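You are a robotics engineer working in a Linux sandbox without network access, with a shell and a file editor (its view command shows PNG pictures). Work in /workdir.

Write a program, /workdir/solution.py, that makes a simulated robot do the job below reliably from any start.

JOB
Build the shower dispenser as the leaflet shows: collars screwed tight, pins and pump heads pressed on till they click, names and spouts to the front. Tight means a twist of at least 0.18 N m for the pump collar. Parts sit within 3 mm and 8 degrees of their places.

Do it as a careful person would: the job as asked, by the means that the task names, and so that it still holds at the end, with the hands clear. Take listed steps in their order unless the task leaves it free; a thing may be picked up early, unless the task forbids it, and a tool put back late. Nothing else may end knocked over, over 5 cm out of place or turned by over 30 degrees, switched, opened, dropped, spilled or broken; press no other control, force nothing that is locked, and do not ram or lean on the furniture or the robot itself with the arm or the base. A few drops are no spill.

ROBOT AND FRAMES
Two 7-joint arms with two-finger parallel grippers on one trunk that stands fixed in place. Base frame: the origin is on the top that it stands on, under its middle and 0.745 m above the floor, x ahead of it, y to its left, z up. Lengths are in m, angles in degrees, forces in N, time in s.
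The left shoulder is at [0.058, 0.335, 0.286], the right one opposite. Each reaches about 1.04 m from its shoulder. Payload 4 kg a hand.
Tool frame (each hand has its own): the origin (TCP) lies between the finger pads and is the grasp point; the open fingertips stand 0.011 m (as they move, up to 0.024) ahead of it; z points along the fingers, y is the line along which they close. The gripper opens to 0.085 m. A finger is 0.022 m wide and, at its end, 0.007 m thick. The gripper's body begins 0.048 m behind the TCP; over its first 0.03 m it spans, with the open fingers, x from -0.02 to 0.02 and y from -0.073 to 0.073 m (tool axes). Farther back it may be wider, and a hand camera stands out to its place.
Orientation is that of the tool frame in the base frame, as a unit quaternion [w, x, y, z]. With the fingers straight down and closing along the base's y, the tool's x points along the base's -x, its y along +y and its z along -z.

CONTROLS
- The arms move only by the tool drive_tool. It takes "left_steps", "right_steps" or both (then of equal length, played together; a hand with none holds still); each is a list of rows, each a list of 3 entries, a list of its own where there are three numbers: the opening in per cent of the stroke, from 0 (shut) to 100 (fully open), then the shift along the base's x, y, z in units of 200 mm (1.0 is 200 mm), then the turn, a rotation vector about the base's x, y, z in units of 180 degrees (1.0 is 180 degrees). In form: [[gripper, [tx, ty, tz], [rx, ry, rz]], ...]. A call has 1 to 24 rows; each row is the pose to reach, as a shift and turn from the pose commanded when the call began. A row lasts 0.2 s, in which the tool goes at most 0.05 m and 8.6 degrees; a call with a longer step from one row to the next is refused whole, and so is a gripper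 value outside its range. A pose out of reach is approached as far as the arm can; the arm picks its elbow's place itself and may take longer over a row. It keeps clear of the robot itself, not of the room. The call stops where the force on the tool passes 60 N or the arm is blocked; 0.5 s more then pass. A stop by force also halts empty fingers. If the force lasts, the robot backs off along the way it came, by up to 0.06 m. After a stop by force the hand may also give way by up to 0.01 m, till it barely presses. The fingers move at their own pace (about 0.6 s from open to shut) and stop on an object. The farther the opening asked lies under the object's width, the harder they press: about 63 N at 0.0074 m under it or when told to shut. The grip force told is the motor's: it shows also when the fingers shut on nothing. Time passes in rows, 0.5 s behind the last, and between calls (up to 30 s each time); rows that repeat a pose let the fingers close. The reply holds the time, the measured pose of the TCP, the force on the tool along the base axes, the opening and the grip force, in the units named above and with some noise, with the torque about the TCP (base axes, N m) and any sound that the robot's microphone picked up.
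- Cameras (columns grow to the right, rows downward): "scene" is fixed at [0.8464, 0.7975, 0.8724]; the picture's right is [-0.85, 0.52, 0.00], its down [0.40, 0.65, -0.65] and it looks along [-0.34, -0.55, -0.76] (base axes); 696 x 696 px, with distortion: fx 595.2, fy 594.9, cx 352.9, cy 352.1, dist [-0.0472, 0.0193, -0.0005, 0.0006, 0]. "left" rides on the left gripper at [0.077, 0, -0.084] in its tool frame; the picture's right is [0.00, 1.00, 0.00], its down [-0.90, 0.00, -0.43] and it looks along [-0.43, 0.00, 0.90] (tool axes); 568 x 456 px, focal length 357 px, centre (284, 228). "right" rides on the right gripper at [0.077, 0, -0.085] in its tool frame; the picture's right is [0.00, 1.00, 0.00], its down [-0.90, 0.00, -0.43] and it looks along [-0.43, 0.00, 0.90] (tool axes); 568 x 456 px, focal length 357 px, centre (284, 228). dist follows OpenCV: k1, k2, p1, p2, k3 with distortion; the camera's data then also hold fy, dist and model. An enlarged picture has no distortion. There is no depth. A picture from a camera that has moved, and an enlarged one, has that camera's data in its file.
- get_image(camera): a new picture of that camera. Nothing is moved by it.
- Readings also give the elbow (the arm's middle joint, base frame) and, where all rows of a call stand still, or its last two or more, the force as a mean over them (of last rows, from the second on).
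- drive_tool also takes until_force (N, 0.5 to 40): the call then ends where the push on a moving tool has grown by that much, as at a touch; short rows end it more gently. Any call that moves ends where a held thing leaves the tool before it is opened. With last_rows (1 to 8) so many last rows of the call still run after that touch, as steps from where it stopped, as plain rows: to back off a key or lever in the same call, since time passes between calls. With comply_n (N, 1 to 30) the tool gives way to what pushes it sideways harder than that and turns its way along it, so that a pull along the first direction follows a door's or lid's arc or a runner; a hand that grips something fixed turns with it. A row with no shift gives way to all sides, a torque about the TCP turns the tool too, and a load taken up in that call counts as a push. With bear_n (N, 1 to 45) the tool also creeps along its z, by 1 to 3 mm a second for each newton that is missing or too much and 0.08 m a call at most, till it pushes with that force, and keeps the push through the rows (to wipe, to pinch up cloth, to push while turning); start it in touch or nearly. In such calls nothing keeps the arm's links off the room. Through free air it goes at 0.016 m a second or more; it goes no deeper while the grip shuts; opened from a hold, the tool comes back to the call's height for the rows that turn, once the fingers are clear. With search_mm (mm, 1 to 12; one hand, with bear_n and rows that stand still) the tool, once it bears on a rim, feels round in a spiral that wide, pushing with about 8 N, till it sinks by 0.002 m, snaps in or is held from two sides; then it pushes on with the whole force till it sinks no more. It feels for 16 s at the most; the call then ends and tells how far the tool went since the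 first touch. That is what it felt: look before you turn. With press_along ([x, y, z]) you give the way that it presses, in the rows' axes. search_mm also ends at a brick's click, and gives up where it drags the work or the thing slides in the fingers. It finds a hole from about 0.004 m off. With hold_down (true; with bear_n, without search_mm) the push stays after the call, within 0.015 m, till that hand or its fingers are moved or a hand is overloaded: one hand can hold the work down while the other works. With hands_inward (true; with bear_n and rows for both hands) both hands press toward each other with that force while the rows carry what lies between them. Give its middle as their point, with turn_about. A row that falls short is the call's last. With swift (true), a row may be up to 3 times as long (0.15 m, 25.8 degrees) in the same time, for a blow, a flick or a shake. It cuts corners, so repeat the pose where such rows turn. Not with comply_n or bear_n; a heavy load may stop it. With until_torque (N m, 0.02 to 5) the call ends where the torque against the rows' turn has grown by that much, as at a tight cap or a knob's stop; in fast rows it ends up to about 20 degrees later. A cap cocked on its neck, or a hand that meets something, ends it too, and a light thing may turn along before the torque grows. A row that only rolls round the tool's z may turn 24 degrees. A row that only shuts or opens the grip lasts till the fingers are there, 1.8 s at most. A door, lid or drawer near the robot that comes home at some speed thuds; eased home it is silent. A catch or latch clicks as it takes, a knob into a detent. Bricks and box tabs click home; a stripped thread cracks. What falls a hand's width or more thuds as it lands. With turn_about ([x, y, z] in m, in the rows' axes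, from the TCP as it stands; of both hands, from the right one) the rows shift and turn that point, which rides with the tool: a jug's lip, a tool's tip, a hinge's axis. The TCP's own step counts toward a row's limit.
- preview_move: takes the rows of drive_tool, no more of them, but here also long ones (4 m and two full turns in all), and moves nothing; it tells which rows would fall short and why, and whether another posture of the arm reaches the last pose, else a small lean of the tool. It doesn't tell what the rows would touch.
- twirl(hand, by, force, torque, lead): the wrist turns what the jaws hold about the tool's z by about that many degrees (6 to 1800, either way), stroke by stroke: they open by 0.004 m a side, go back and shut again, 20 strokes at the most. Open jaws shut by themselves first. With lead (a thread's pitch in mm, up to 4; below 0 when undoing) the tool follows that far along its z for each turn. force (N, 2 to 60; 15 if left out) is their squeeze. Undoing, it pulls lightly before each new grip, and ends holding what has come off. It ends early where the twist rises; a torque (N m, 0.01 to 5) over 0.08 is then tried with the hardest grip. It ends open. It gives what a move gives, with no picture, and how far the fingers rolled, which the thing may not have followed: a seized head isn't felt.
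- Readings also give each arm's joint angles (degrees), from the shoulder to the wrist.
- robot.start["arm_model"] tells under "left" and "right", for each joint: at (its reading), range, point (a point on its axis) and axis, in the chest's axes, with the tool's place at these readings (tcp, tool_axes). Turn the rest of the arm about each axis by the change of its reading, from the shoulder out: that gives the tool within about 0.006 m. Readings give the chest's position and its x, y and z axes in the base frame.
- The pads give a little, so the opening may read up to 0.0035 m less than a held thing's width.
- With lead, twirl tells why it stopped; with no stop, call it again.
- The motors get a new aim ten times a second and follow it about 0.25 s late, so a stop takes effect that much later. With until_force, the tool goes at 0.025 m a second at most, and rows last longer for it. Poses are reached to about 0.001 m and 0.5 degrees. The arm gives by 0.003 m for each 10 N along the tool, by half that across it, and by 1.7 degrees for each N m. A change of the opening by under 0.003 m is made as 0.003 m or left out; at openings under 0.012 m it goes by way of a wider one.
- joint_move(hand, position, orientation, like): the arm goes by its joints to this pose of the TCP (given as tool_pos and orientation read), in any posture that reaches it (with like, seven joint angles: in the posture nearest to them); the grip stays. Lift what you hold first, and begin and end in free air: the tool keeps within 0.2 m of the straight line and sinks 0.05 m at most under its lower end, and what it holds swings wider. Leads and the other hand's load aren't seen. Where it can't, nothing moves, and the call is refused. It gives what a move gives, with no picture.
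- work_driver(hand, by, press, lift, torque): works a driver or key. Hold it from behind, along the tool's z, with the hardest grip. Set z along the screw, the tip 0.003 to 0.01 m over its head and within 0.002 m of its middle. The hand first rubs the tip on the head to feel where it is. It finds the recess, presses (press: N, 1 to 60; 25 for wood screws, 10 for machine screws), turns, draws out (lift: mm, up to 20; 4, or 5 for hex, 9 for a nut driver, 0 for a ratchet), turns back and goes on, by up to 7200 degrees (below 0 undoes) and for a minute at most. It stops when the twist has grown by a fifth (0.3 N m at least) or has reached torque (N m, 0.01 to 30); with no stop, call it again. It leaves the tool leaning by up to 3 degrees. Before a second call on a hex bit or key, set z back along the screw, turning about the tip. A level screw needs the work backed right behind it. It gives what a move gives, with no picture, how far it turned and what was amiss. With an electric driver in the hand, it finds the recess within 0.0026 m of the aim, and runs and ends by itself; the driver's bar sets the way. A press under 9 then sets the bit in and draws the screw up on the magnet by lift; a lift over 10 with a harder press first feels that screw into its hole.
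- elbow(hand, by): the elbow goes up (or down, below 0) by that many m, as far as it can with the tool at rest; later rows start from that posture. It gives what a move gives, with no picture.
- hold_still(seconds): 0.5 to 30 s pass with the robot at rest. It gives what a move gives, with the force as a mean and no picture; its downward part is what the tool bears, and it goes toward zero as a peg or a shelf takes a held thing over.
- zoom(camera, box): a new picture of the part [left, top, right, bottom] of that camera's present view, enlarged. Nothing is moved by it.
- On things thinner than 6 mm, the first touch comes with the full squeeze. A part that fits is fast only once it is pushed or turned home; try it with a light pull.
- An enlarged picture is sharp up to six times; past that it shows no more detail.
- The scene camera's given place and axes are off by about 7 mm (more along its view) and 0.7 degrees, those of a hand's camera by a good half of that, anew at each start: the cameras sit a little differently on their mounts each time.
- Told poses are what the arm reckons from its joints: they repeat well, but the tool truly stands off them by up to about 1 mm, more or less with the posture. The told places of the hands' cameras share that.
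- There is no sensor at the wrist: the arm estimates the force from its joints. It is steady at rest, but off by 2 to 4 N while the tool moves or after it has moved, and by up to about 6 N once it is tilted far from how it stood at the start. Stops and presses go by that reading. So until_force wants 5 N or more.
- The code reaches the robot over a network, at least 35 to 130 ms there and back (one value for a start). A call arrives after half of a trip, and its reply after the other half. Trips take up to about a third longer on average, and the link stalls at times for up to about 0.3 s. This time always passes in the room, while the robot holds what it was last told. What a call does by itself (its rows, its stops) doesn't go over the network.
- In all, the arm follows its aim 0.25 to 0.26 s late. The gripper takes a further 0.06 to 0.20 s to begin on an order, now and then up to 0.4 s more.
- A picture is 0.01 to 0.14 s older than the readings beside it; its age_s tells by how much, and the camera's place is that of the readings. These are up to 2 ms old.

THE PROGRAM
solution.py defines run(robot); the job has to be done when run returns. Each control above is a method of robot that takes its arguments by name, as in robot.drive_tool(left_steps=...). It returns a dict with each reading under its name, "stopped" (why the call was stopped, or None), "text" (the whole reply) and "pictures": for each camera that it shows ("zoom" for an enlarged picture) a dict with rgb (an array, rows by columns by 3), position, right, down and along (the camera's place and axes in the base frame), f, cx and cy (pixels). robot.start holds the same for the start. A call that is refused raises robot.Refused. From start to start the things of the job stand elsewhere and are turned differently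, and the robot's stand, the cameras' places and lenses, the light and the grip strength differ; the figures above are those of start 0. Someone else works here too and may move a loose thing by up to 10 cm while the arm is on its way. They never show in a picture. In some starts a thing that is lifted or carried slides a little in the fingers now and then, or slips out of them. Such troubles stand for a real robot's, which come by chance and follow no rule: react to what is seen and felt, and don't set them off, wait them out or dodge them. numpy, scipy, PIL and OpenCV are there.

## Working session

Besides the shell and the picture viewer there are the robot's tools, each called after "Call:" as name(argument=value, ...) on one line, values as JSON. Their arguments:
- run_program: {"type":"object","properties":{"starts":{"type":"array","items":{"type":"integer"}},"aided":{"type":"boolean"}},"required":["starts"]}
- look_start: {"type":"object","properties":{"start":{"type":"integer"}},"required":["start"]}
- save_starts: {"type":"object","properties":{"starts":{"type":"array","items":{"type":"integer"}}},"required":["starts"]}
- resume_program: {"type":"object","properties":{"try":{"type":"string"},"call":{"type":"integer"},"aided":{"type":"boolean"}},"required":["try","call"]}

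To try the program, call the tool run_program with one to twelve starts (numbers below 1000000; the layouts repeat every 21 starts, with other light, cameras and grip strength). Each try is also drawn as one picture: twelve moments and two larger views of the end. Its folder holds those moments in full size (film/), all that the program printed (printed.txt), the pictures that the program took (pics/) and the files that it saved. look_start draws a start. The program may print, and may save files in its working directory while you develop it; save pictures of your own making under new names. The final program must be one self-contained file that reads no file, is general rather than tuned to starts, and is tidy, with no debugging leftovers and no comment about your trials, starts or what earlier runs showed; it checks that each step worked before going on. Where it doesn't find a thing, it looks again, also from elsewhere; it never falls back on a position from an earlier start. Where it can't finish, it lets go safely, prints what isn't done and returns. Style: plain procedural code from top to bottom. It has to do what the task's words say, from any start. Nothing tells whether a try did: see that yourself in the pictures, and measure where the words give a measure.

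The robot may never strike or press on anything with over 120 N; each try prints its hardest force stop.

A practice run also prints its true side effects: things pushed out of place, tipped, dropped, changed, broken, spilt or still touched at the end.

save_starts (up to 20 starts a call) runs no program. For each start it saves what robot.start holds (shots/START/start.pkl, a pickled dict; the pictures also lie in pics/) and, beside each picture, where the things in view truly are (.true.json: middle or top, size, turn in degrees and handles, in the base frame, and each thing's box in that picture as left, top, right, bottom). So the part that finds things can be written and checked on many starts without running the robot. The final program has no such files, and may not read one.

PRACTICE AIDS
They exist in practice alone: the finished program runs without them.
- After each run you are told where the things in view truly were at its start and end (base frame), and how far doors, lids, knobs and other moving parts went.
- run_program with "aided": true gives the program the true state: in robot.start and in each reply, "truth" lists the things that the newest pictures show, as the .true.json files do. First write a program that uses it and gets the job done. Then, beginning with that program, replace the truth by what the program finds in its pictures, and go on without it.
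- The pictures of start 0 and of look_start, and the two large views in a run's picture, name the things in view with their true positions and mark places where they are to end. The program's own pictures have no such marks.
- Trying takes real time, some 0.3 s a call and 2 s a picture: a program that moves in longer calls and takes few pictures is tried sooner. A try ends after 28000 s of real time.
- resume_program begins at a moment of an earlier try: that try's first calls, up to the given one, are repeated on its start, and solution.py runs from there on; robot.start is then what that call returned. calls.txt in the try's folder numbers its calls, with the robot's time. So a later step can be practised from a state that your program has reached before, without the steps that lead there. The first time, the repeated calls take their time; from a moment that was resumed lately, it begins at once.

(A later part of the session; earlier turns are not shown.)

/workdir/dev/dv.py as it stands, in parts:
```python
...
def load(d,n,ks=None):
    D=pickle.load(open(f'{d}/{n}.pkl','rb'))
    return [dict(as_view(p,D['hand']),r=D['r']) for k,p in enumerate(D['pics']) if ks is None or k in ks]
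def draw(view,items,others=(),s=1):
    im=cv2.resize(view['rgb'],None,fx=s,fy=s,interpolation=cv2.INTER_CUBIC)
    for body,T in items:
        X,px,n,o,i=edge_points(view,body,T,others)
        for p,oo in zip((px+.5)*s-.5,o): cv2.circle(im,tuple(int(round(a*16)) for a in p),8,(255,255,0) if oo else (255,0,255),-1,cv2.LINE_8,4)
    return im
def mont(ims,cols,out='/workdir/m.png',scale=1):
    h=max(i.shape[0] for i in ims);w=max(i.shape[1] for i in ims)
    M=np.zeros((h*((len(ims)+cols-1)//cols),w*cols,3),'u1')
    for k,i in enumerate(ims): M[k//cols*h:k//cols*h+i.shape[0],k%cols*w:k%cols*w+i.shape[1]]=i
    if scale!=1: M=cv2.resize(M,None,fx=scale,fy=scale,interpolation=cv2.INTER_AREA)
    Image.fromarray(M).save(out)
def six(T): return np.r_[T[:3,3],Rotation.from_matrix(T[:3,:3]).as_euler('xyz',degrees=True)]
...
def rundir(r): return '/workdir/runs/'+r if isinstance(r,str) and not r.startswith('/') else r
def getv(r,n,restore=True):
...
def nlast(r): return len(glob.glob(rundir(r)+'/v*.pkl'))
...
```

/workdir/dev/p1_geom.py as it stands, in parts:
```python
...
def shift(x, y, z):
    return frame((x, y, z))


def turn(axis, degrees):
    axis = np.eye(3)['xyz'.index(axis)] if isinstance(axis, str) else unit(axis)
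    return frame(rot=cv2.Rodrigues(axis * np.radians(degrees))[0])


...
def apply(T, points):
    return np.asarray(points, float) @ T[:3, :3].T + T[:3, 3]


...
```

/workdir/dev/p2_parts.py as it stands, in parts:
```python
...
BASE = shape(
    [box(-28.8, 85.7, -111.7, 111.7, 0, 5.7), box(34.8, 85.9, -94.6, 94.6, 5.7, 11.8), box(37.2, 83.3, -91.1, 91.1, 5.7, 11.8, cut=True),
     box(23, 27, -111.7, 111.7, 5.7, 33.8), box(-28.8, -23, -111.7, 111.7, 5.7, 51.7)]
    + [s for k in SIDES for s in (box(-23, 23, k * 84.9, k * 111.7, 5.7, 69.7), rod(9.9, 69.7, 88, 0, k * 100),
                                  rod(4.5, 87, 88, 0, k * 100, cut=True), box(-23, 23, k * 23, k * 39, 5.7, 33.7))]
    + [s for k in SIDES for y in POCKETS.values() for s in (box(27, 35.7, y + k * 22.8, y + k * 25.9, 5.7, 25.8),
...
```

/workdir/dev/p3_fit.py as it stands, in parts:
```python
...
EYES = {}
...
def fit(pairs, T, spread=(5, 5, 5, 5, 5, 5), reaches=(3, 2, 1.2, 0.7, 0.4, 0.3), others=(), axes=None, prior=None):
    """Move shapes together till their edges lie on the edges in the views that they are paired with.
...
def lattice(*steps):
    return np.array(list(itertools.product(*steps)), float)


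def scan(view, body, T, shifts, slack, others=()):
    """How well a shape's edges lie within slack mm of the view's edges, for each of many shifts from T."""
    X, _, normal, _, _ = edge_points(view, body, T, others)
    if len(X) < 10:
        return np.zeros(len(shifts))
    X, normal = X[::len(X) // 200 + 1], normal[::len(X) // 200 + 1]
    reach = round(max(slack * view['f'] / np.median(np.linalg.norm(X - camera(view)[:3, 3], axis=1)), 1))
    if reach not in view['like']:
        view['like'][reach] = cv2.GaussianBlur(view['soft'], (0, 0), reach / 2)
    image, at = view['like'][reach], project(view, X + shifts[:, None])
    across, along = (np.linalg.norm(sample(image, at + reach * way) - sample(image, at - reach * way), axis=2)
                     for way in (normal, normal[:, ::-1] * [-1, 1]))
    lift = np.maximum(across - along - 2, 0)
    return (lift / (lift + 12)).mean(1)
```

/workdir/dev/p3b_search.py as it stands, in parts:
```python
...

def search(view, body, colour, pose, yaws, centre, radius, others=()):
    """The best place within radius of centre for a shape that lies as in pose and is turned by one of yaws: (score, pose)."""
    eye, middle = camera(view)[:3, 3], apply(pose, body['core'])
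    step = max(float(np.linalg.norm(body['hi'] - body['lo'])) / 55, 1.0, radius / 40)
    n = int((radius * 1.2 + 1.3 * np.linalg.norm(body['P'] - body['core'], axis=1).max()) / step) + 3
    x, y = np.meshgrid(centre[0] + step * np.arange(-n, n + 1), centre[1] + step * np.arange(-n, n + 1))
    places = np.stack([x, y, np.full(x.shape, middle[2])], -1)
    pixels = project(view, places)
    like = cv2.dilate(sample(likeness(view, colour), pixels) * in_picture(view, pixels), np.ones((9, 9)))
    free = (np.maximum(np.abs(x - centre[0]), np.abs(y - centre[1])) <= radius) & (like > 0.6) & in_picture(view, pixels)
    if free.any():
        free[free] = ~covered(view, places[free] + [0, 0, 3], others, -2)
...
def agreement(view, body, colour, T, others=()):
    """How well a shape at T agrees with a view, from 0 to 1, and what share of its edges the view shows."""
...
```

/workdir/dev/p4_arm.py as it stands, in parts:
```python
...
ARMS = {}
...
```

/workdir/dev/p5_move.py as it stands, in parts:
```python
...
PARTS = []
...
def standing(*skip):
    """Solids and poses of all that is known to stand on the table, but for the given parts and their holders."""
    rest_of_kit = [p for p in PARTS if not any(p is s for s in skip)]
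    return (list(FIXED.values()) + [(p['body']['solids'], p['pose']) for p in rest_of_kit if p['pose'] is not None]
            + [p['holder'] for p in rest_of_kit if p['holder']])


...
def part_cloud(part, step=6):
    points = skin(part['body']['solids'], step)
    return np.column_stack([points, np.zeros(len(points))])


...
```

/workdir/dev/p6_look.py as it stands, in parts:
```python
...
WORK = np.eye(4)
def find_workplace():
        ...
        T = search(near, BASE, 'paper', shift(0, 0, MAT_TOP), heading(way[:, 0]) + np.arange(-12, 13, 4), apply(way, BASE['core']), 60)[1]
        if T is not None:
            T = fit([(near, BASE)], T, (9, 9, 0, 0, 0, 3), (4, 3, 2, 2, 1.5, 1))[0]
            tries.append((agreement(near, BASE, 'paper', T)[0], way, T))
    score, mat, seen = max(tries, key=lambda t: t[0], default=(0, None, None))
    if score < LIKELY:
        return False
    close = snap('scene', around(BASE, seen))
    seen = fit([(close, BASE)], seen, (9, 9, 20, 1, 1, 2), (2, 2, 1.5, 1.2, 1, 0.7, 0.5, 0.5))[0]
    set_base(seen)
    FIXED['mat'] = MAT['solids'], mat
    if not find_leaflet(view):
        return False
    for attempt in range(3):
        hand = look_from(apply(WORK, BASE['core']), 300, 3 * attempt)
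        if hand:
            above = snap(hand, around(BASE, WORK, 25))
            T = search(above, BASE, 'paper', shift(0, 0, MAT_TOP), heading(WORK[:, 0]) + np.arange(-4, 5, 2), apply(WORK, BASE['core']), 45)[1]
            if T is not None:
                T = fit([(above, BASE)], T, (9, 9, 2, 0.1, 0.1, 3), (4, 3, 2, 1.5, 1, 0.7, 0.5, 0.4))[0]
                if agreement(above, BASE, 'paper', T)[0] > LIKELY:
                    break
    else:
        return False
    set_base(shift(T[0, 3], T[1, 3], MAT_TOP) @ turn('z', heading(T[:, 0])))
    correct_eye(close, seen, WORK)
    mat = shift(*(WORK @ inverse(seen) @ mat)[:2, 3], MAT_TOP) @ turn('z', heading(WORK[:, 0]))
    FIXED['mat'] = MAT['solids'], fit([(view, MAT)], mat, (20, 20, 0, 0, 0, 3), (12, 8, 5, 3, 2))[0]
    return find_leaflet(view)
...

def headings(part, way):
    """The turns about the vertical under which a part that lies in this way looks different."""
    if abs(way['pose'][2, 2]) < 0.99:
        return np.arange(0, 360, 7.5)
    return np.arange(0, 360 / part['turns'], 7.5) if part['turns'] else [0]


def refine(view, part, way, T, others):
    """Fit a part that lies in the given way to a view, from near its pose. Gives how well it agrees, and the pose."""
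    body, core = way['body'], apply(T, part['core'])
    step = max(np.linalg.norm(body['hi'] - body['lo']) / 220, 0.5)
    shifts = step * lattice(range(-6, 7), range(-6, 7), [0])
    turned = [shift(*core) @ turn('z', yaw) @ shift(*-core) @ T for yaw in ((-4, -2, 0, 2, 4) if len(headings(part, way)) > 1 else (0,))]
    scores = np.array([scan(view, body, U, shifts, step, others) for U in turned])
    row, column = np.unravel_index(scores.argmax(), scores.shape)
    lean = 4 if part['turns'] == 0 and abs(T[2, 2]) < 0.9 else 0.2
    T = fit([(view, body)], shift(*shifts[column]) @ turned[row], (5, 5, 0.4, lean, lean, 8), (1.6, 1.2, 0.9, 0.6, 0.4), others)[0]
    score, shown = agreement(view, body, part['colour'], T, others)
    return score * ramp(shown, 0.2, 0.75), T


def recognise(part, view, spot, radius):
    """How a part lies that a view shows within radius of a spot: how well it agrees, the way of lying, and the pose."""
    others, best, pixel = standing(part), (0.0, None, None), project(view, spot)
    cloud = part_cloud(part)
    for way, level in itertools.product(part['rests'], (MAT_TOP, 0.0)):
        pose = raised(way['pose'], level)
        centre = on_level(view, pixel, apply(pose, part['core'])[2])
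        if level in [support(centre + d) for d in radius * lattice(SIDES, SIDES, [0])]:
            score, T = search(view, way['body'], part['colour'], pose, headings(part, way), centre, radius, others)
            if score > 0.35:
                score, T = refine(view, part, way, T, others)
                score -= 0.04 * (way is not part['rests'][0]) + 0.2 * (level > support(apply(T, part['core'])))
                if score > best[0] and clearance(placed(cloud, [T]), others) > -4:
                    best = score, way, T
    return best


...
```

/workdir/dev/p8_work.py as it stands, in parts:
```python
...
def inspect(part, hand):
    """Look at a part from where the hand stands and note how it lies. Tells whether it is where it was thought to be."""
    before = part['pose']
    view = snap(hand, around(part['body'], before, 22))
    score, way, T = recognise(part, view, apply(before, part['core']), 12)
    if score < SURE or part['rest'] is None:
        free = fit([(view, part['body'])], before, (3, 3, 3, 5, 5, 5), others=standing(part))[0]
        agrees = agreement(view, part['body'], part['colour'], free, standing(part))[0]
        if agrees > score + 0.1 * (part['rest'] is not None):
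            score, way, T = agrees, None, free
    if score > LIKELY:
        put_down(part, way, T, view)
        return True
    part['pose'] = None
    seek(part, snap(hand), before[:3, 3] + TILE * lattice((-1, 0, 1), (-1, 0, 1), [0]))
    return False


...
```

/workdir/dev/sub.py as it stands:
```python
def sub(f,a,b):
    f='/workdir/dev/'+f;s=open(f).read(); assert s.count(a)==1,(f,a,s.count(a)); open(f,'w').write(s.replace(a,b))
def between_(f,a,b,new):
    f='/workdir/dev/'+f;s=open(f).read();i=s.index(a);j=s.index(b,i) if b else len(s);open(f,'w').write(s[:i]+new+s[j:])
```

```bash
cd /workdir; ls runs/013_start0 | head -60 | tr '\n' ' '; echo; cut -c1-220 runs/013_start0/log.txt | head -40; echo; cut -c1-400 runs/013_start0/texts.txt | sed -n 1,60p
```

```text
calls.txt film film.png log.txt pics printed.txt solution.py texts.txt v001.pkl v002.pkl v003.pkl v004.pkl v005.pkl v006.pkl v007.pkl v008.pkl v009.pkl v010.pkl v011.pkl v012.pkl v013.pkl v014.pkl v015.pkl v016.pkl v017.pkl v018.pkl v019.pkl v020.pkl v021.pkl v022.pkl v023.pkl v024.pkl v025.pkl v026.pkl v027.pkl v028.pkl v029.pkl v030.pkl v031.pkl v032.pkl 
   3   10.8  travel left W[ 176.6  649.5  430.  -180.     0.    70. ] -> True cpu0.0
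   4   19.6  travel right W[ 176.6 -649.5  430.   180.     0.   -70. ] -> True cpu0.0
   5   21.1   set_opening left 30 -> None cpu0.0
   7   22.2   snap left #1 f810
   8   23.5   set_opening left 58 -> None cpu0.0
  10   24.6   snap left #2 f538
  11   26.0   set_opening left 85.00 -> None cpu0.0
  13   27.1   snap left #3 f373
  13   27.1  calibrate left -> True cpu0.6
  13   27.1  [ 0.07 -0.62 -3.91  0.16 -0.12  0.18]
  14   29.0   set_opening right 30 -> None cpu0.0
  16   30.1   snap right #4 f810
  17   31.4   set_opening right 58 -> None cpu0.0
  19   32.6   snap right #5 f538
  20   33.9   set_opening right 85.00 -> None cpu0.0
  22   35.1   snap right #6 f373
  22   35.1  calibrate right -> True cpu0.5
  22   35.1  [ 1.82  0.1  -8.18  0.82 -0.11 -0.26]
  23   35.1   snap scene #7 f580
  24   35.1   snap scene #8 f1620
  25   35.1   snap scene #9 f2268
  26   40.7    travel left W[ 31.1  72.2 223.  158.4 -24.2 -20.7] -> True cpu0.0
  26   40.7   look_from [452.28 262.36  52.72] 300 0 -> left cpu0.1
  28   41.9   snap left #10 f376
  28   41.9  find_workplace  -> True cpu1.1
  28   41.9  [436.67 262.8   12.     0.     0.     0.05] [-3.64 -3.84 -7.28 -0.39 -0.39  0.03] W[-2.9  4.7  0.  -0.   0.   0. ] W[-110.7  -26.2  -12.    -0.   -30.     0.2]
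  29   46.2   travel left W[-259.7  386.9  418.   180.     0.    69.9] -> True cpu0.0
  31   47.3   snap scene #11 f770
  32   47.3    snap scene #12 f3439
  32   47.3    recognise green bottle scene [401.61  18.7   57.  ] 30 -> (0.77,way0,W[ -35.2 -242.2   -0.     0.1    0.    25.5]) cpu0.3
  32   47.3   seek green bottle scene arr(36, 3) -> True cpu0.5
  33   47.3    snap scene #13 f3539
  33   47.3    recognise orange bottle scene [ 441.05 -168.43   45.  ] 30 -> (0.95,way1,W[  10.8 -413.3   10.  -137.3   90.   111.8]) cpu0.2
  33   47.3   seek orange bottle scene arr(36, 3) -> True cpu0.6
  34   47.3    snap scene #14 f3385
  34   47.3    recognise blue bottle scene [401.61  86.62  57.  ] 30 -> (0.98,way0,W[ -35.  -175.4   -0.    -0.    -0.    88.3]) cpu0.4
  34   47.3   seek blue bottle scene arr(36, 3) -> True cpu0.7
  35   47.3    snap scene #15 f3192
  35   47.3    recognise drip grid scene [572.41 -11.89  27.  ] 30 -> (0.88,way0,W[ 137.  -276.1    0.     0.1   -0.1   -0.2]) cpu0.4
  35   47.3   seek drip grid scene arr(36, 3) -> True cpu2.0

1 drive_tool {} time_s: 1.2
left_tool_pos: [0.3953, 0.5913, 0.4307]
left_orientation: [0.0, 0.0, 1.0, 0.0]
left_ft_force: [-0.3, -2.0, 0.9]
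left_moment: [0.28, 0.02, 0.06]
left_gripper_width: 0.0851
left_gripper_force: 0.1
left_joint angles: [-25.2, 15.9, 19.3, 65.6, -5.3, 99.3, -137.1]
left_elbow: [0.163, 0.385, 0.6899]
right_tool_pos: [0.4997, -0.3359, 0.2447]
right_orientation: [0.002, 0.0, 1.0, 0.0]
right_ft_force: [-0.1, 0.1, 0.1]
right_moment: [-0.02, -0.02, -0.01]
right_gripper_width: 0.0851
right_gripper_force: 0.0
right_joint angles: [-38.4, 33.1, -60.2, 91.1, 29.7, 73.2, 153.4]
right_elbow: [0.2309, -0.476, 0.6409]
left joints allow a turn about the tool's z of: [330.0, -40.0]
chest position: [0.0003, 0.0, 0.2857]
chest axes: [[1.0, 0.0, 0.0], [0.0, 1.0, 0.0], [0.0, 0.0, 1.0]]
2 drive_tool {} time_s: 3.1
left_tool_pos: [0.3955, 0.5906, 0.4301]
left_orientation: [-0.001, 0.0, 1.0, -0.001]
left_ft_force: [-0.5, -1.3, 1.0]
left_moment: [0.17, -0.01, 0.07]
left_gripper_width: 0.0851
left_gripper_force: 0.0
left_joint angles: [-25.1, 15.9, 19.2, 65.7, -5.3, 99.3, -137.1]
left_elbow: [0.164, 0.3852, 0.6901]
right_tool_pos: [0.4992, -0.3357, 0.4307]
right_orientation: [0.003, 0.0, 1.0, 0.001]
right_ft_force: [-0.6, 1.9, -0.2]
right_moment: [-0.29, 0.0, -0.06]
right_gripper_width: 0.0851
right_gripper_force: 0.1
right_joint angles: [-33.8, 27.5, -62.3, 61.1, 24.9, 103.7, 160.7]
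right_elbow: [0.212, -0.443, 0.662]
right joints allow a turn about the tool's z of: [360.0, -30.0]
chest position: [0.0003, 0.0, 0.2857]
chest axes: [[1.0, 0.0, 0.0], [0.0, 1.0, 0.0], [0.0, 0.0, 1.0]]
3 joint_move {'hand': 'left', 'position': [0.17658684873083297, 0.6494954910663121, 0.4299999999988295], 'orientation': [np.float64(-2.008727734292211e-12), np.float64(0.8191520442886793), np.float64(0.5735764363514926), np.float64(1.3052134401058712e-12)], 'like': [-70.13852616399383, 3.727945222940927, 0.10738250223438302, 80.07766123094318, -0.00553111672354693, 96.19232835820881, 0.24055314996
left_tool_pos: [0.1766, 0.6501, 0.4301]
left_orientation: [0.001, 0.819, 0.574, 0.001]
left_ft_force: [0.0, -1.4, 1.5]
left_moment: [0.29, 0.01, 0.11]
left_gripper_width: 0.0851
left_gripper_force: 0.1
left_joint angles: [-63.9, 3.7, 7.0, 80.2, -0.6, 96.2, 0.7]
left_elbow: [0.0669, 0.3569, 0.7059]
right_tool_pos: [0.4993, -0.3356, 0.4303]
right_orientation: [0.002, 0.0, 1.0, 0.0]
right_ft_force: [-0.7, 1.8, 0.2]
right_moment: [-0.29, 0.02, -0.05]
right_gripper_width: 0.0851
right_gripper_force: 0.1
right_joint angles: [-33.6, 27.6, -62.3, 61.1, 25.0, 103.7, 160.7]
right_elbow: [0.2131, -0.442, 0.661]
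chest position: [0.0003, 0.0, 0.2857]
chest axes: [[1.0, 0.0, 0.0], [0.0, 1.0, 0.0], [0.0, 0.0, 1.0]]
4 joint_move {'hand': 'right', 'position': [0.1765868487309014, -0.649495491066566, 0.4299999999992123], 'orientation': [np.float64(1.5480876958381845e-12), np.float64(0.8191520442886988), np.float64(-0.5735764363514645), np.float64(7.424969636492192e-13)], 'like': [-70.12007348048488, 3.7319018913632713, 0.09051584235096746, 80.07150527279002, -0.003937520671518744, 96.19547353381058, 0.207913801
```

View /workdir/start0/pics/000_scene.png

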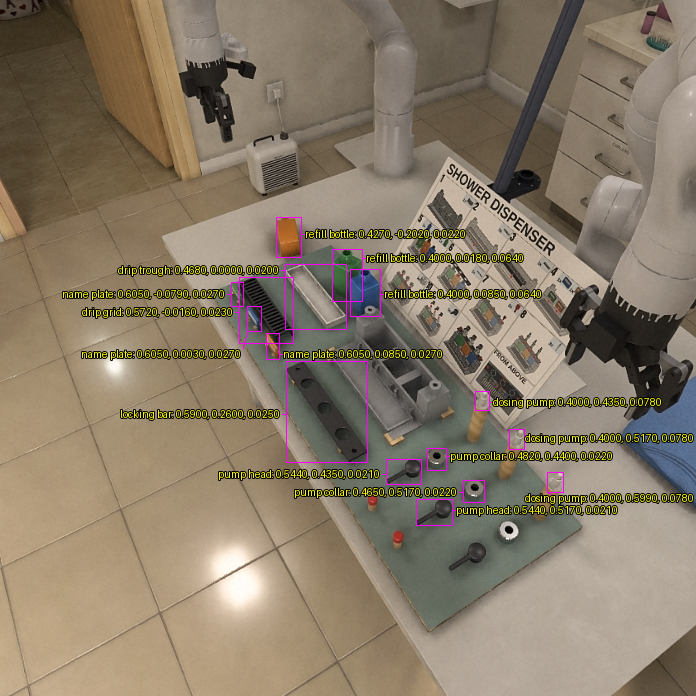

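View /workdir/leaf.png

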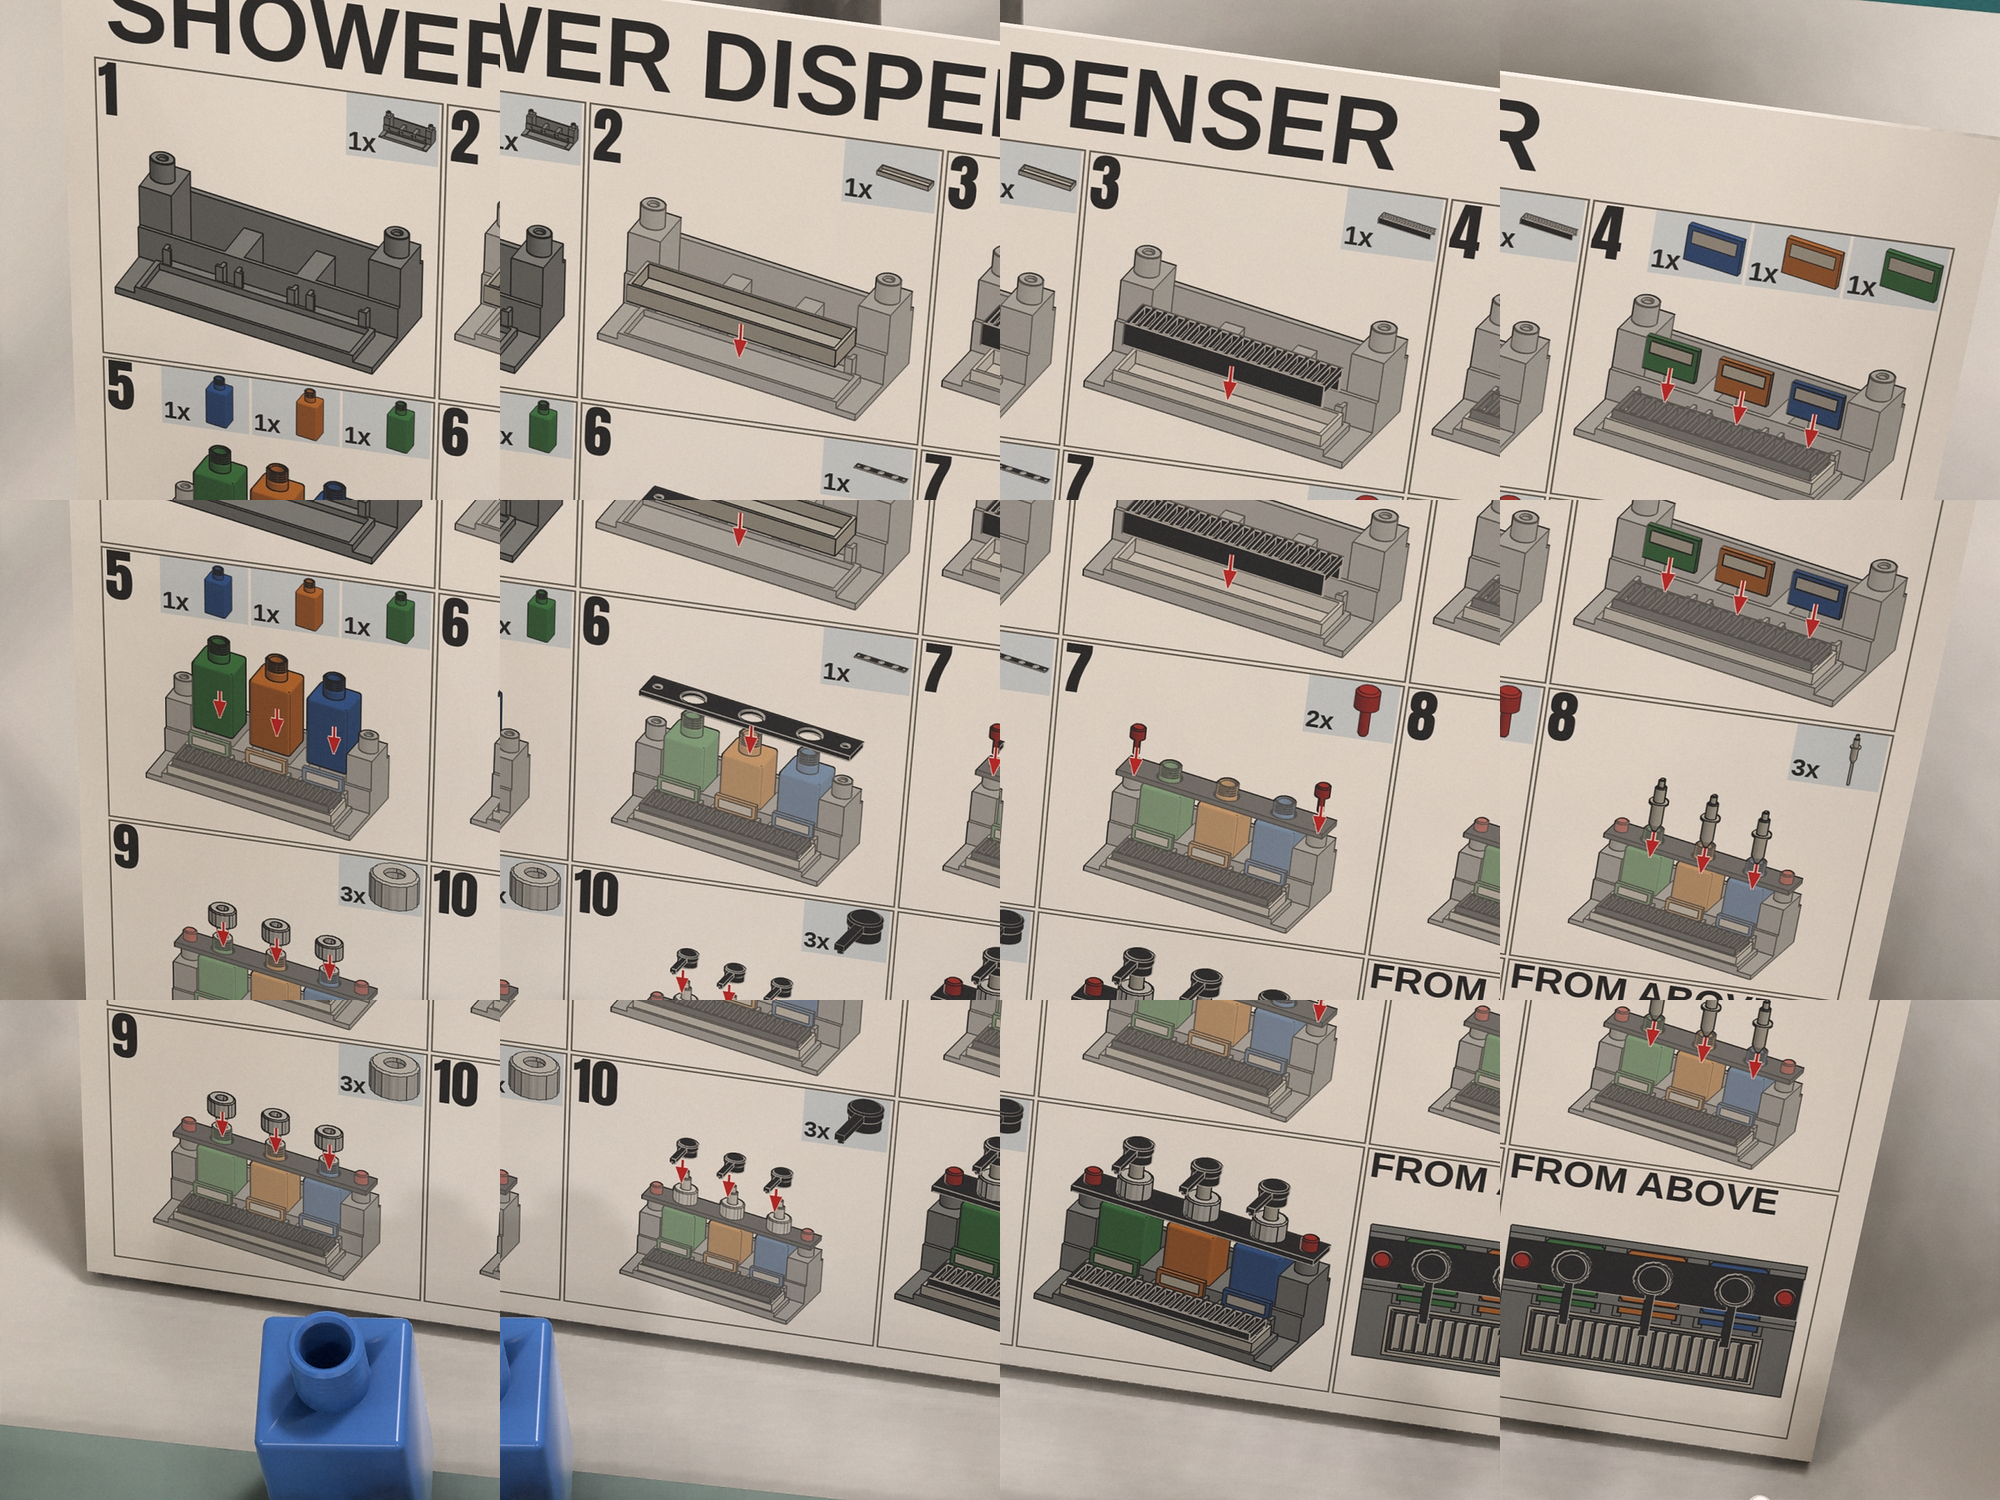

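```bash
cd /workdir; grep -A5 -E '^(26|27|29) ' runs/013_start0/texts.txt | cut -c1-330; cat > dev/a.py <<'E'
exec(open('/workdir/dev/dv.py').read())
for r in ['013_start0','013_start6','012_start8','012_start1']:
    v=getv(r,10);D=pickle.load(open(rundir(r)+'/v010.pkl','rb'))
    print(r,six(v['tool']),six(ARMS[v['name']]['aim']),six(EYES[v['name']]))
    getv(r,11);print(six(WORK))
    T=fit([(v,BASE)],WORK,(9,9,20,3,3,3),(2,1.5,1,.7,.5,.4,.4))
    print(six(T[0]),T[1:])
E
python dev/a.py; ls runs/013_start0/pics | head -30; cat runs/013_start0/pics/*zoom*.json | head -60
```

```text
26 joint_move {'hand': 'left', 'position': [0.45651039435208235, 0.33504355958530413, 0.23148155591555128], 'orientation': [np.float64(0.21984830345221826), np.float64(0.9377144996579594), np.float64(-0.21158422148061884), np.float64(0.16610345517431208)], 'like': [-51.742272822921876, 19.70897920113129, -33.916031743401525, 111
left_tool_pos: [0.4565, 0.3347, 0.2318]
left_orientation: [0.221, 0.937, -0.213, 0.167]
left_ft_force: [-0.8, -0.9, 2.4]
left_moment: [0.16, -0.06, 0.27]
left_gripper_width: 0.0851
--
27 hold_still {'seconds': 0.5} time_s: 41.9
left_tool_pos: [0.4564, 0.3351, 0.2319]
left_orientation: [0.22, 0.937, -0.212, 0.167]
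left_ft_force: [-0.7, -1.0, 2.4]
left_mean force: [-0.8, -0.88, 2.36]
left_moment: [0.17, -0.05, 0.27]
--
29 joint_move {'hand': 'left', 'position': [0.17658684873083297, 0.6494954910663121, 0.4299999999988295], 'orientation': [np.float64(-2.008727734292211e-12), np.float64(0.8191520442886793), np.float64(0.5735764363514926), np.float64(1.3052134401058712e-12)], 'like': [-70.13852616399383, 3.727945222940927, 0.10738250223438302, 80
left_tool_pos: [0.1765, 0.6496, 0.4305]
left_orientation: [-0.001, 0.818, 0.575, 0.001]
left_ft_force: [0.3, -0.7, 0.1]
left_moment: [0.0, -0.02, 0.03]
left_gripper_width: 0.0851
013_start0 [456.4  335.1  231.9  158.13 -24.03 -20.83] [456.51 335.04 231.48 158.04 -23.86 -20.73] [ 0.07 -0.62 -3.91  0.16 -0.12  0.18]
[436.67 262.8   12.     0.     0.     0.05]
[436.64 262.85  13.05  -0.26  -0.01   0.11] (0.558318078963461, 1423)
013_start6 [473.9  133.3  234.2  157.86 -23.78 -50.47] [474.   133.3  234.1  158.04 -23.86 -50.73] [-0.63  1.5  -0.3  -0.34 -0.14  0.03]
[423.01  91.31  12.     0.     0.   -44.99]
[423.01  91.27  11.3   -0.14  -0.07 -44.98] (0.5659886443654207, 1384)
012_start8 [481.3  141.6  242.9  158.13 -23.71 -50.92] [480.68 141.75 243.03 158.04 -23.86 -50.73] [ 0.34 -0.95 -2.54 -0.35 -0.03 -0.02]
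[424.    91.52  12.     0.     0.   -44.94]
[424.01  91.51  11.9   -0.06  -0.06 -44.93] (0.547571529593293, 1427)
012_start1 [502.8  283.7  238.5  157.92 -23.85 -20.74] [502.45 284.01 238.42 158.04 -23.86 -20.73] [-0.31 -0.73 -3.76  0.01 -0.52  0.17]
[485.18 209.81  12.     0.     0.     0.08]
[485.17 209.81  11.8   -0.05   0.05   0.08] (0.7808900070471282, 1442)
000_left.json
000_left.png
000_right.json
000_right.png
000_scene.json
000_scene.png
009_zoom.json
009_zoom.png
013_zoom.json
013_zoom.png
016_zoom.json
016_zoom.png
020_zoom.json
020_zoom.png
023_zoom.json
023_zoom.png
027_zoom.json
027_zoom.png
028_zoom.json
028_zoom.png
029_zoom.json
029_zoom.png
030_zoom.json
030_zoom.png
034_zoom.json
034_zoom.png
038_zoom.json
038_zoom.png
039_zoom.json
039_zoom.png
{"position": [0.2035, 0.7228, 0.5144], "right": [0.9405, -0.34, 0.0031], "down": [-0.3082, -0.8487, 0.4297], "along": [-0.1434, -0.4051, -0.903], "f": 809.9, "cx": 285.1, "cy": -15.9, "age_s": 0.031}{"position": [0.2035, 0.7228, 0.5144], "right": [0.9405, -0.3399, 0.0031], "down": [-0.3082, -0.8487, 0.4298], "along": [-0.1434, -0.4051, -0.903], "f": 537.8, "cx": 284.8, "cy": 112.5, "age_s": 0.018}{"position": [0.2034, 0.7228, 0.5143], "right": [0.9405, -0.3399, 0.003], "down": [-0.3081, -0.8487, 0.4299], "along": [-0.1435, -0.4052, -0.9029], "f": 373.4, "cx": 284.5, "cy": 217.5, "age_s": 0.029}{"position": [0.2027, -0.7201, 0.5151], "right": [-0.9395, -0.3425, -0.0], "down": [-0.309, 0.8476, 0.4313], "along": [-0.1477, 0.4053, -0.9022], "f": 809.9, "cx": 286.3, "cy": -15.9, "age_s": 0.045}{"position": [0.2027, -0.7201, 0.5151], "right": [-0.9395, -0.3425, -0.0], "down": [-0.3091, 0.8476, 0.4314], "along": [-0.1477, 0.4054, -0.9021], "f": 537.8, "cx": 284.8, "cy": 112.5, "age_s": 0.045}{"position": [0.2027, -0.7201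, 0.5151], "right": [-0.9395, -0.3425, -0.0], "down": [-0.309, 0.8476, 0.4314], "along": [-0.1477, 0.4054, -0.9021], "f": 373.4, "cx": 284.5, "cy": 217.5, "age_s": 0.029}{"position": [0.8464, 0.7975, 0.8724], "right": [-0.8547, 0.5191, 0.0], "down": [0.395, 0.6505, -0.6487], "along": [-0.3367, -0.5545, -0.761], "f": 580.1, "cx": 353.4, "cy": 351.7, "age_s": 0.021}{"position": [0.8464, 0.7975, 0.8724], "right": [-0.8547, 0.5191, 0.0], "down": [0.395, 0.6505, -0.6487], "along": [-0.3367, -0.5545, -0.761], "f": 1620.0, "cx": 276.4, "cy": 187.1, "age_s": 0.018}{"position": [0.8464, 0.7975, 0.8724], "right": [-0.8547, 0.5191, 0.0], "down": [0.395, 0.6505, -0.6487], "along": [-0.3367, -0.5545, -0.761], "f": 2267.7, "cx": 206.1, "cy": 275.3, "age_s": 0.04}{"position": [0.5043, 0.3516, 0.3349], "right": [-0.4718, -0.8134, 0.3403], "down": [-0.8655, 0.5009, -0.0026], "along": [-0.1683, -0.2957, -0.9403], "f": 376.2, "cx": 299.3, "cy": 215.7, "age_s": 0.037}{"position": [0.8464, 0.7975, 0.8724], "right": [-0.8547, 0.5191, 0.0], "down": [0.395, 0.6505, -0.6487], "along": [-0.3367, -0.5545, -0.761], "f": 769.7, "cx": 250.2, "cy": 256.3, "age_s": 0.02}{"position": [0.8464, 0.7975, 0.8724], "right": [-0.8547, 0.5191, 0.0], "down": [0.395, 0.6505, -0.6487], "along": [-0.3367, -0.5545, -0.761], "f": 3439.2, "cx": 388.0, "cy": 818.0, "age_s": 0.043}{"position": [0.8464, 0.7975, 0.8724], "right": [-0.8547, 0.5191, 0.0], "down": [0.395, 0.6505, -0.6487], "along": [-0.3367, -0.5545, -0.761], "f": 3539.4, "cx": 742.1, "cy": 1065.4, "age_s": 0.042}{"position": [0.8464, 0.7975, 0.8724], "right": [-0.8547, 0.5191, 0.0], "down": [0.395, 0.6505, -0.6487], "along": [-0.3367, -0.5545, -0.761], "f": 3385.4, "cx": 278.9, "cy": 696.4, "age_s": 0.015}{"position": [0.8464, 0.7975, 0.8724], "right": [-0.8547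, 0.5191, 0.0], "down": [0.395, 0.6505, -0.6487], "along": [-0.3367, -0.5545, -0.761], "f": 3192.3, "cx": 813.2, "cy": 574.7, "age_s": 0.029}{"position": [0.8464, 0.7975, 0.8724], "right": [-0.8547, 0.5191, 0.0], "down": [0.395, 0.6505, -0.6487], "along": [-0.3367, -0.5545, -0.761], "f": 3250.6, "cx": 558.5, "cy": 652.7, "age_s": 0.026}{"position": [0.8464, 0.7975, 0.8724], "right": [-0.8547, 0.5191, 0.0], "down": [0.395, 0.6505, -0.6487], "along": [-0.3367, -0.5545, -0.761], "f": 3068.4, "cx": -496.2, "cy": -166.5, "age_s": 0.032}{"position": [0.8464, 0.7975, 0.8724], "right": [-0.8547, 0.5191, 0.0], "down": [0.395, 0.6505, -0.6487], "along": [-0.3367, -0.5545, -0.761], "f": 3134.0, "cx": -332.5, "cy": 14.1, "age_s": 0.044}{"position": [0.8464, 0.7975, 0.8724], "right": [-0.8547, 0.5191, 0.0], "down": [0.395, 0.6505, -0.6487], "along": [-0.3367, -0.5545, -0.761], "f": 3007.2, "cx": -677.8, "cy": -375.0, "age_s": 0.04}{"position": [0.8464, 0.7975, 0.8724], "right": [-0.8547, 0.5191, 0.0], "down": [0.395, 0.6505, -0.6487], "along": [-0.3367, -0.5545, -0.761], "f": 2425.7, "cx": 454.2, "cy": 100.2, "age_s": 0.021}{"position": [0.8464, 0.7975, 0.8724], "right": [-0.8547, 0.5191, 0.0], "down": [0.395, 0.6505, -0.6487], "along": [-0.3367, -0.5545, -0.761], "f": 3422.6, "cx": -320.3, "cy": -865.5, "age_s": 0.015}{"position": [0.8464, 0.7975, 0.8724], "right": [-0.8547, 0.5191, 0.0], "down": [0.395, 0.6505, -0.6487], "along": [-0.3367, -0.5545, -0.761], "f": 3514.4, "cx": -134.4, "cy": -620.9, "age_s": 0.029}{"position": [0.8464, 0.7975, 0.8724], "right": [-0.8547, 0.5191, 0.0], "down": [0.395, 0.6505, -0.6487], "along": [-0.3367, -0.5545, -0.761], "f": 3536.9, "cx": 42.7, "cy": -380.3, "age_s": 0.03}{"position": [0.8464, 0.7975, 0.8724], "right": [-0.8547, 0.5191, 0.0], "down":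 [0.395, 0.6505, -0.6487], "along": [-0.3367, -0.5545, -0.761], "f": 3487.3, "cx": -575.3, "cy": -728.7, "age_s": 0.038}{"position": [0.8464, 0.7975, 0.8724], "right": [-0.8547, 0.5191, 0.0], "down": [0.395, 0.6505, -0.6487], "along": [-0.3367, -0.5545, -0.761], "f": 3519.4, "cx": -378.8, "cy": -485.5, "age_s": 0.019}{"position": [0.8464, 0.7975, 0.8724], "right": [-0.8547, 0.5191, 0.0], "down": [0.395, 0.6505, -0.6487], "along": [-0.3367, -0.5545, -0.761], "f": 3536.9, "cx": -154.3, "cy": -290.8, "age_s": 0.044}{"position": [0.8464, 0.7975, 0.8724], "right": [-0.8547, 0.5191, 0.0], "down": [0.395, 0.6505, -0.6487], "along": [-0.3367, -0.5545, -0.761], "f": 3509.5, "cx": 74.0, "cy": -768.2, "age_s": 0.033}{"position": [0.8464, 0.7975, 0.8724], "right": [-0.8547, 0.5191, 0.0], "down": [0.395, 0.6505, -0.6487], "along": [-0.3367, -0.5545, -0.761], "f": 3531.9, "cx": 228.2, "cy": -546.5, "age_s": 0.039}{"position": [0.8464, 0.7975, 0.8724], "right": [-0.8547, 0.5191, 0.0], "down": [0.395, 0.6505, -0.6487], "along": [-0.3367, -0.5545, -0.761], "f": 3539.4, "cx": 1028.3, "cy": 701.3, "age_s": 0.027}{"position": [0.8464, 0.7975, 0.8724], "right": [-0.8547, 0.5191, 0.0], "down": [0.395, 0.6505, -0.6487], "along": [-0.3367, -0.5545, -0.761], "f": 3554.5, "cx": 832.5, "cy": 414.5, "age_s": 0.032}{"position": [0.8464, 0.7975, 0.8724], "right": [-0.8547, 0.5191, 0.0], "down": [0.395, 0.6505, -0.6487], "along": [-0.3367, -0.5545, -0.761], "f": 3549.5, "cx": 928.1, "cy": 552.1, "age_s": 0.033}{"position": [0.4912, -0.1086, 0.1984], "right": [-1.0, -0.0006, -0.0005], "down": [-0.0007, 0.9026, 0.4304], "along": [0.0003, 0.4304, -0.9026], "f": 411.3, "cx": 240.8, "cy": 200.9, "age_s": 0.027}
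```

```bash
cd /workdir; cat > dev/a.py <<'E'
exec(open('/workdir/dev/dv.py').read())
ims=[]
for r,tr in [('013_start0',(435,260,0)),('013_start6',(420.9,88.6,-45)),('012_start8',(420.9,88.6,-45))]:
    v=getv(r,10);getv(r,11);print(six(WORK))
    T0=shift(tr[0],tr[1],12)@turn('z',tr[2])
    T=fit([(v,BASE)],T0,(9,9,2,.1,.1,3),(1.5,1,.7,.5,.4,.4))
    print(six(T[0]),T[1:],agreement(v,BASE,'paper',T[0]),agreement(v,BASE,'paper',WORK))
    sh=lattice(range(-8,9),range(-8,9),[0]);s=scan(v,BASE,WORK,sh,1.);print(sh[s.argmax()],s.max(),s[144])
    if len(ims)<2: ims+= [draw(v,[(BASE,WORK)],s=2)[100:800],draw(v,[(BASE,T[0])],s=2)[100:800]]
mont(ims,1)
E
python dev/a.py
```

```text
[436.67 262.8   12.     0.     0.     0.05]
[434.9  259.44  13.03  -0.11   0.04   0.08] (0.37308770642243233, 1429) (0.8473121078351628, 1.0) (0.721130195973093, 1.0)
[ 0. -3.  0.] 0.64501226 0.4914612
[423.01  91.31  12.     0.     0.   -44.99]
[420.54  88.85  11.46   0.04  -0.01 -45.02] (0.7540735938457512, 1400) (0.9421504636329633, 0.9817671809256662) (0.7444252250541685, 0.9746835443037974)
[-2. -2.  0.] 0.6695141 0.50033194
[424.    91.52  12.     0.     0.   -44.94]
[421.46  89.03  12.01   0.1   -0.01 -44.99] (0.7651170717509466, 1434) (0.93837129770367, 1.0) (0.7170877108095135, 1.0)
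[-3. -3.  0.] 0.66350883 0.51011485
```

View /workdir/m.png

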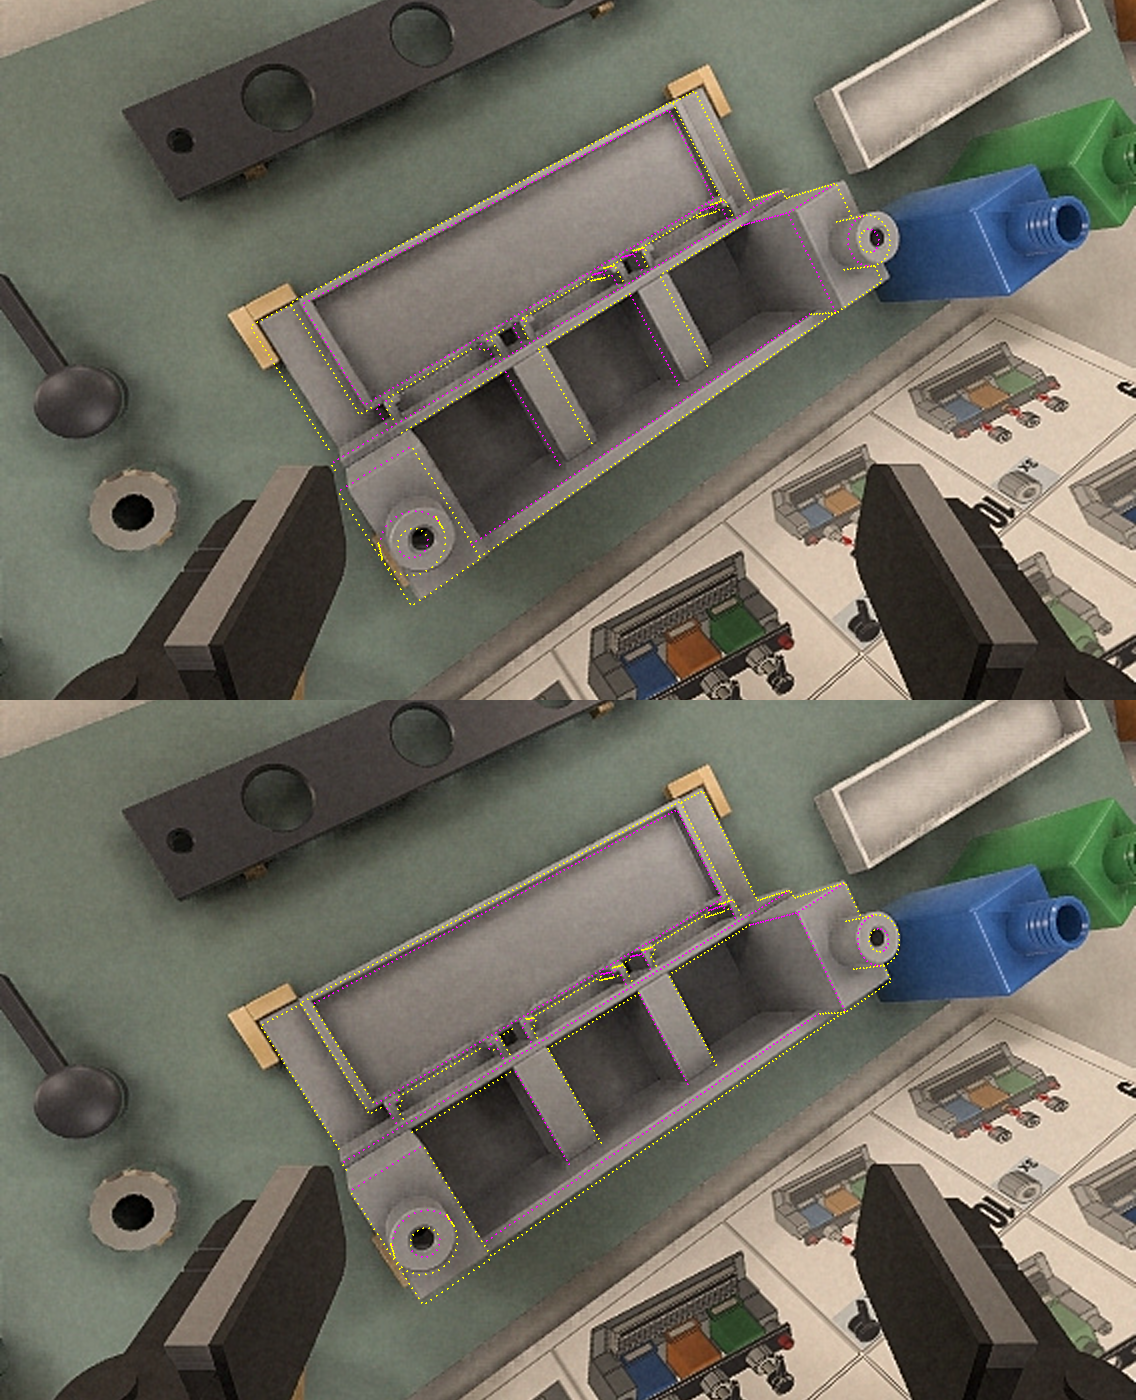

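```bash
cd /workdir; head -12 runs/013_start0/calls.txt | cut -c1-150; tail -5 runs/013_start0/calls.txt | cut -c1-150; tail -8 runs/013_start0/log.txt | cut -c1-200
cat > dev/a.py <<'E'
exec(open('/workdir/dev/sub.py').read())
sub('p3_fit.py',"""    return (lift / (lift + 12)).mean(1)
""","""    return (lift / (lift + 12)).mean(1)


def align(view, body, T, step, yaws=(0,), others=()):
    \"\"\"The best of the poses that lie up to six steps aside from T and are turned by one of yaws.\"\"\"
    core, shifts = apply(T, body['core']), step * lattice(range(-6, 7), range(-6, 7), [0])
    turned = [shift(*core) @ turn('z', yaw) @ shift(*-core) @ T for yaw in yaws]
    scores = np.array([scan(view, body, U, shifts, step, others) for U in turned])
    row, column = np.unravel_index(scores.argmax(), scores.shape)
    return shift(*shifts[column]) @ turned[row]
""")
between_('p6_look.py',"    body, core = way['body'], apply(T, part['core'])\n","    lean = 4 if","""    body = way['body']
    size = np.linalg.norm(body['hi'] - body['lo'])
    yaws = np.arange(-4, 5) * np.clip(200 / size, 1, 2) if len(headings(part, way)) > 1 else (0,)
    T = align(view, body, T, max(size / 220, 0.5), yaws, others)
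""")
sub('p6_look.py',"fit([(view, body)], shift(*shifts[column]) @ turned[row], (5","fit([(view, body)], T, (5")
sub('p6_look.py',"""                T = fit([(above, BASE)], T, (9, 9, 2, 0.1, 0.1, 3), (4, 3, 2, 1.5, 1, 0.7, 0.5, 0.4))[0]
""","""                T = align(above, BASE, align(above, BASE, T, 2, (-2, -1, 0, 1, 2)), 0.8, (-0.5, 0, 0.5))
                T = fit([(above, BASE)], T, (9, 9, 2, 0.1, 0.1, 3), (2, 1.5, 1.2, 1, 0.7, 0.5, 0.4))[0]
""")
sub('p6_look.py',"""    seen = fit([(close, BASE)], seen, (9""","""    seen = fit([(close, BASE)], align(close, BASE, seen, 1.2, (-1, 0, 1)), (9""")
sub('p3b_search.py',"def search(view, body, colour, pose, yaws, centre, radius, others=()):","def search(view, body, colour, pose, yaws, centre, radius, others=(), fineness=55):")
sub('p3b_search.py',"body['lo'])) / 55, 1.0, radius / 40)","body['lo'])) / fineness, 1.0, radius / 40)")
sub('p6_look.py',"""def headings(part, way):
    \"\"\"The turns about the vertical under which a part that lies in this way looks different.\"\"\"
    if abs(way['pose'][2, 2]) < 0.99:
        return np.arange(0, 360, 7.5)
    return np.arange(0, 360 / part['turns'], 7.5) if part['turns'] else [0]
""","""def headings(part, way, step=7.5):
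    \"\"\"The turns about the vertical under which a part that lies in this way looks different.\"\"\"
    if abs(way['pose'][2, 2]) < 0.99:
        return np.arange(0, 360, step)
    return np.arange(0, 360 / part['turns'], step) if part['turns'] else [0]
""")
sub('p6_look.py',"""    cloud = part_cloud(part)
    for way, level""","""    cloud, step = part_cloud(part), 2.5 if part['turns'] == 2 else 7.5
    for way, level""")
sub('p6_look.py',"pose, headings(part, way), centre, radius, others)\n            if score > 0.35","pose, headings(part, way, step), centre, radius, others, 120)\n            if score > 0.35")
sub('p8_work.py',"""    score, way, T = recognise(part, view, apply(before, part['core']), 12)
""","""    way = part['rest']
    score, T = refine(view, part, way, before, standing(part)) if way else (0, None)
    if score < 0.88:
        score, way, T = max((score, way, T), recognise(part, view, apply(before, part['core']), 12), key=lambda found: found[0])
""")
E
python dev/a.py
cat > dev/a.py <<'E'
exec(open('/workdir/dev/dv.py').read())
for r in ['013_start0','013_start6']:
    v=getv(r,nlast(r));p=PARTS[0];t=time.time()
    s,w,T=recognise(p,v,apply(p['pose'],p['core']),12);print(s,[w is x for x in p['rests']],six(T),time.time()-t);t=time.time()
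    s,T=refine(v,p,p['rest'],p['pose'],standing(p));print(s,six(T),time.time()-t)
E
python dev/a.py
```

```text
1 1.2 s drive_tool
2 3.1 s drive_tool
3 10.8 s joint_move
4 19.6 s joint_move
5 21.1 s drive_tool
6 22.2 s hold_still
7 22.3 s zoom
8 23.5 s drive_tool
9 24.6 s hold_still
10 24.8 s zoom
11 26.0 s drive_tool
12 27.1 s hold_still
52 86.2 s drive_tool
53 91.9 s joint_move
54 93.1 s drive_tool
55 94.2 s hold_still
56 94.3 s zoom
  51   47.3  ===== drip trough
  51   47.3  plan drip trough ('left', '3.9', 19.0, 'W[  53.6 -295.    31.8  180.     0.   -90. ]', 'W[  80.7  -35.    37.9 -180.     0.   -90. ]', '0.0', False) cpu0.6
  52   86.2  set_opening left 19.00 -> None cpu0.0
  54   93.1  travel left W[  53.6 -295.   101.8  180.     0.   -90. ] -> True cpu0.0
  56   94.2   snap left #32 f411
  56   94.2   recognise drip trough left [469.99   2.84  19.98] 12 -> (0.75,way2,W[  37.3 -267.6   22.   174.5   90.   174.4]) cpu0.3
  56   94.2  inspect drip trough left -> True cpu0.4
  56   94.2  plan drip trough None cpu0.4
0.744500189733096 [False, False, True] [ 474.18    2.36   34.   -153.73   89.98 -153.76] 0.5766336917877197
0.991544434240648 [468.21   0.25  12.07   0.02   0.01  -0.  ] 0.0910043716430664
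0.9782456413449562 [True, False, False] [ 260.23 -118.77   12.01   -0.     -0.    134.96] 0.609468936920166
0.9746544453079021 [ 260.25 -118.74   11.98   -0.01   -0.02  134.96] 0.08927726745605469
```

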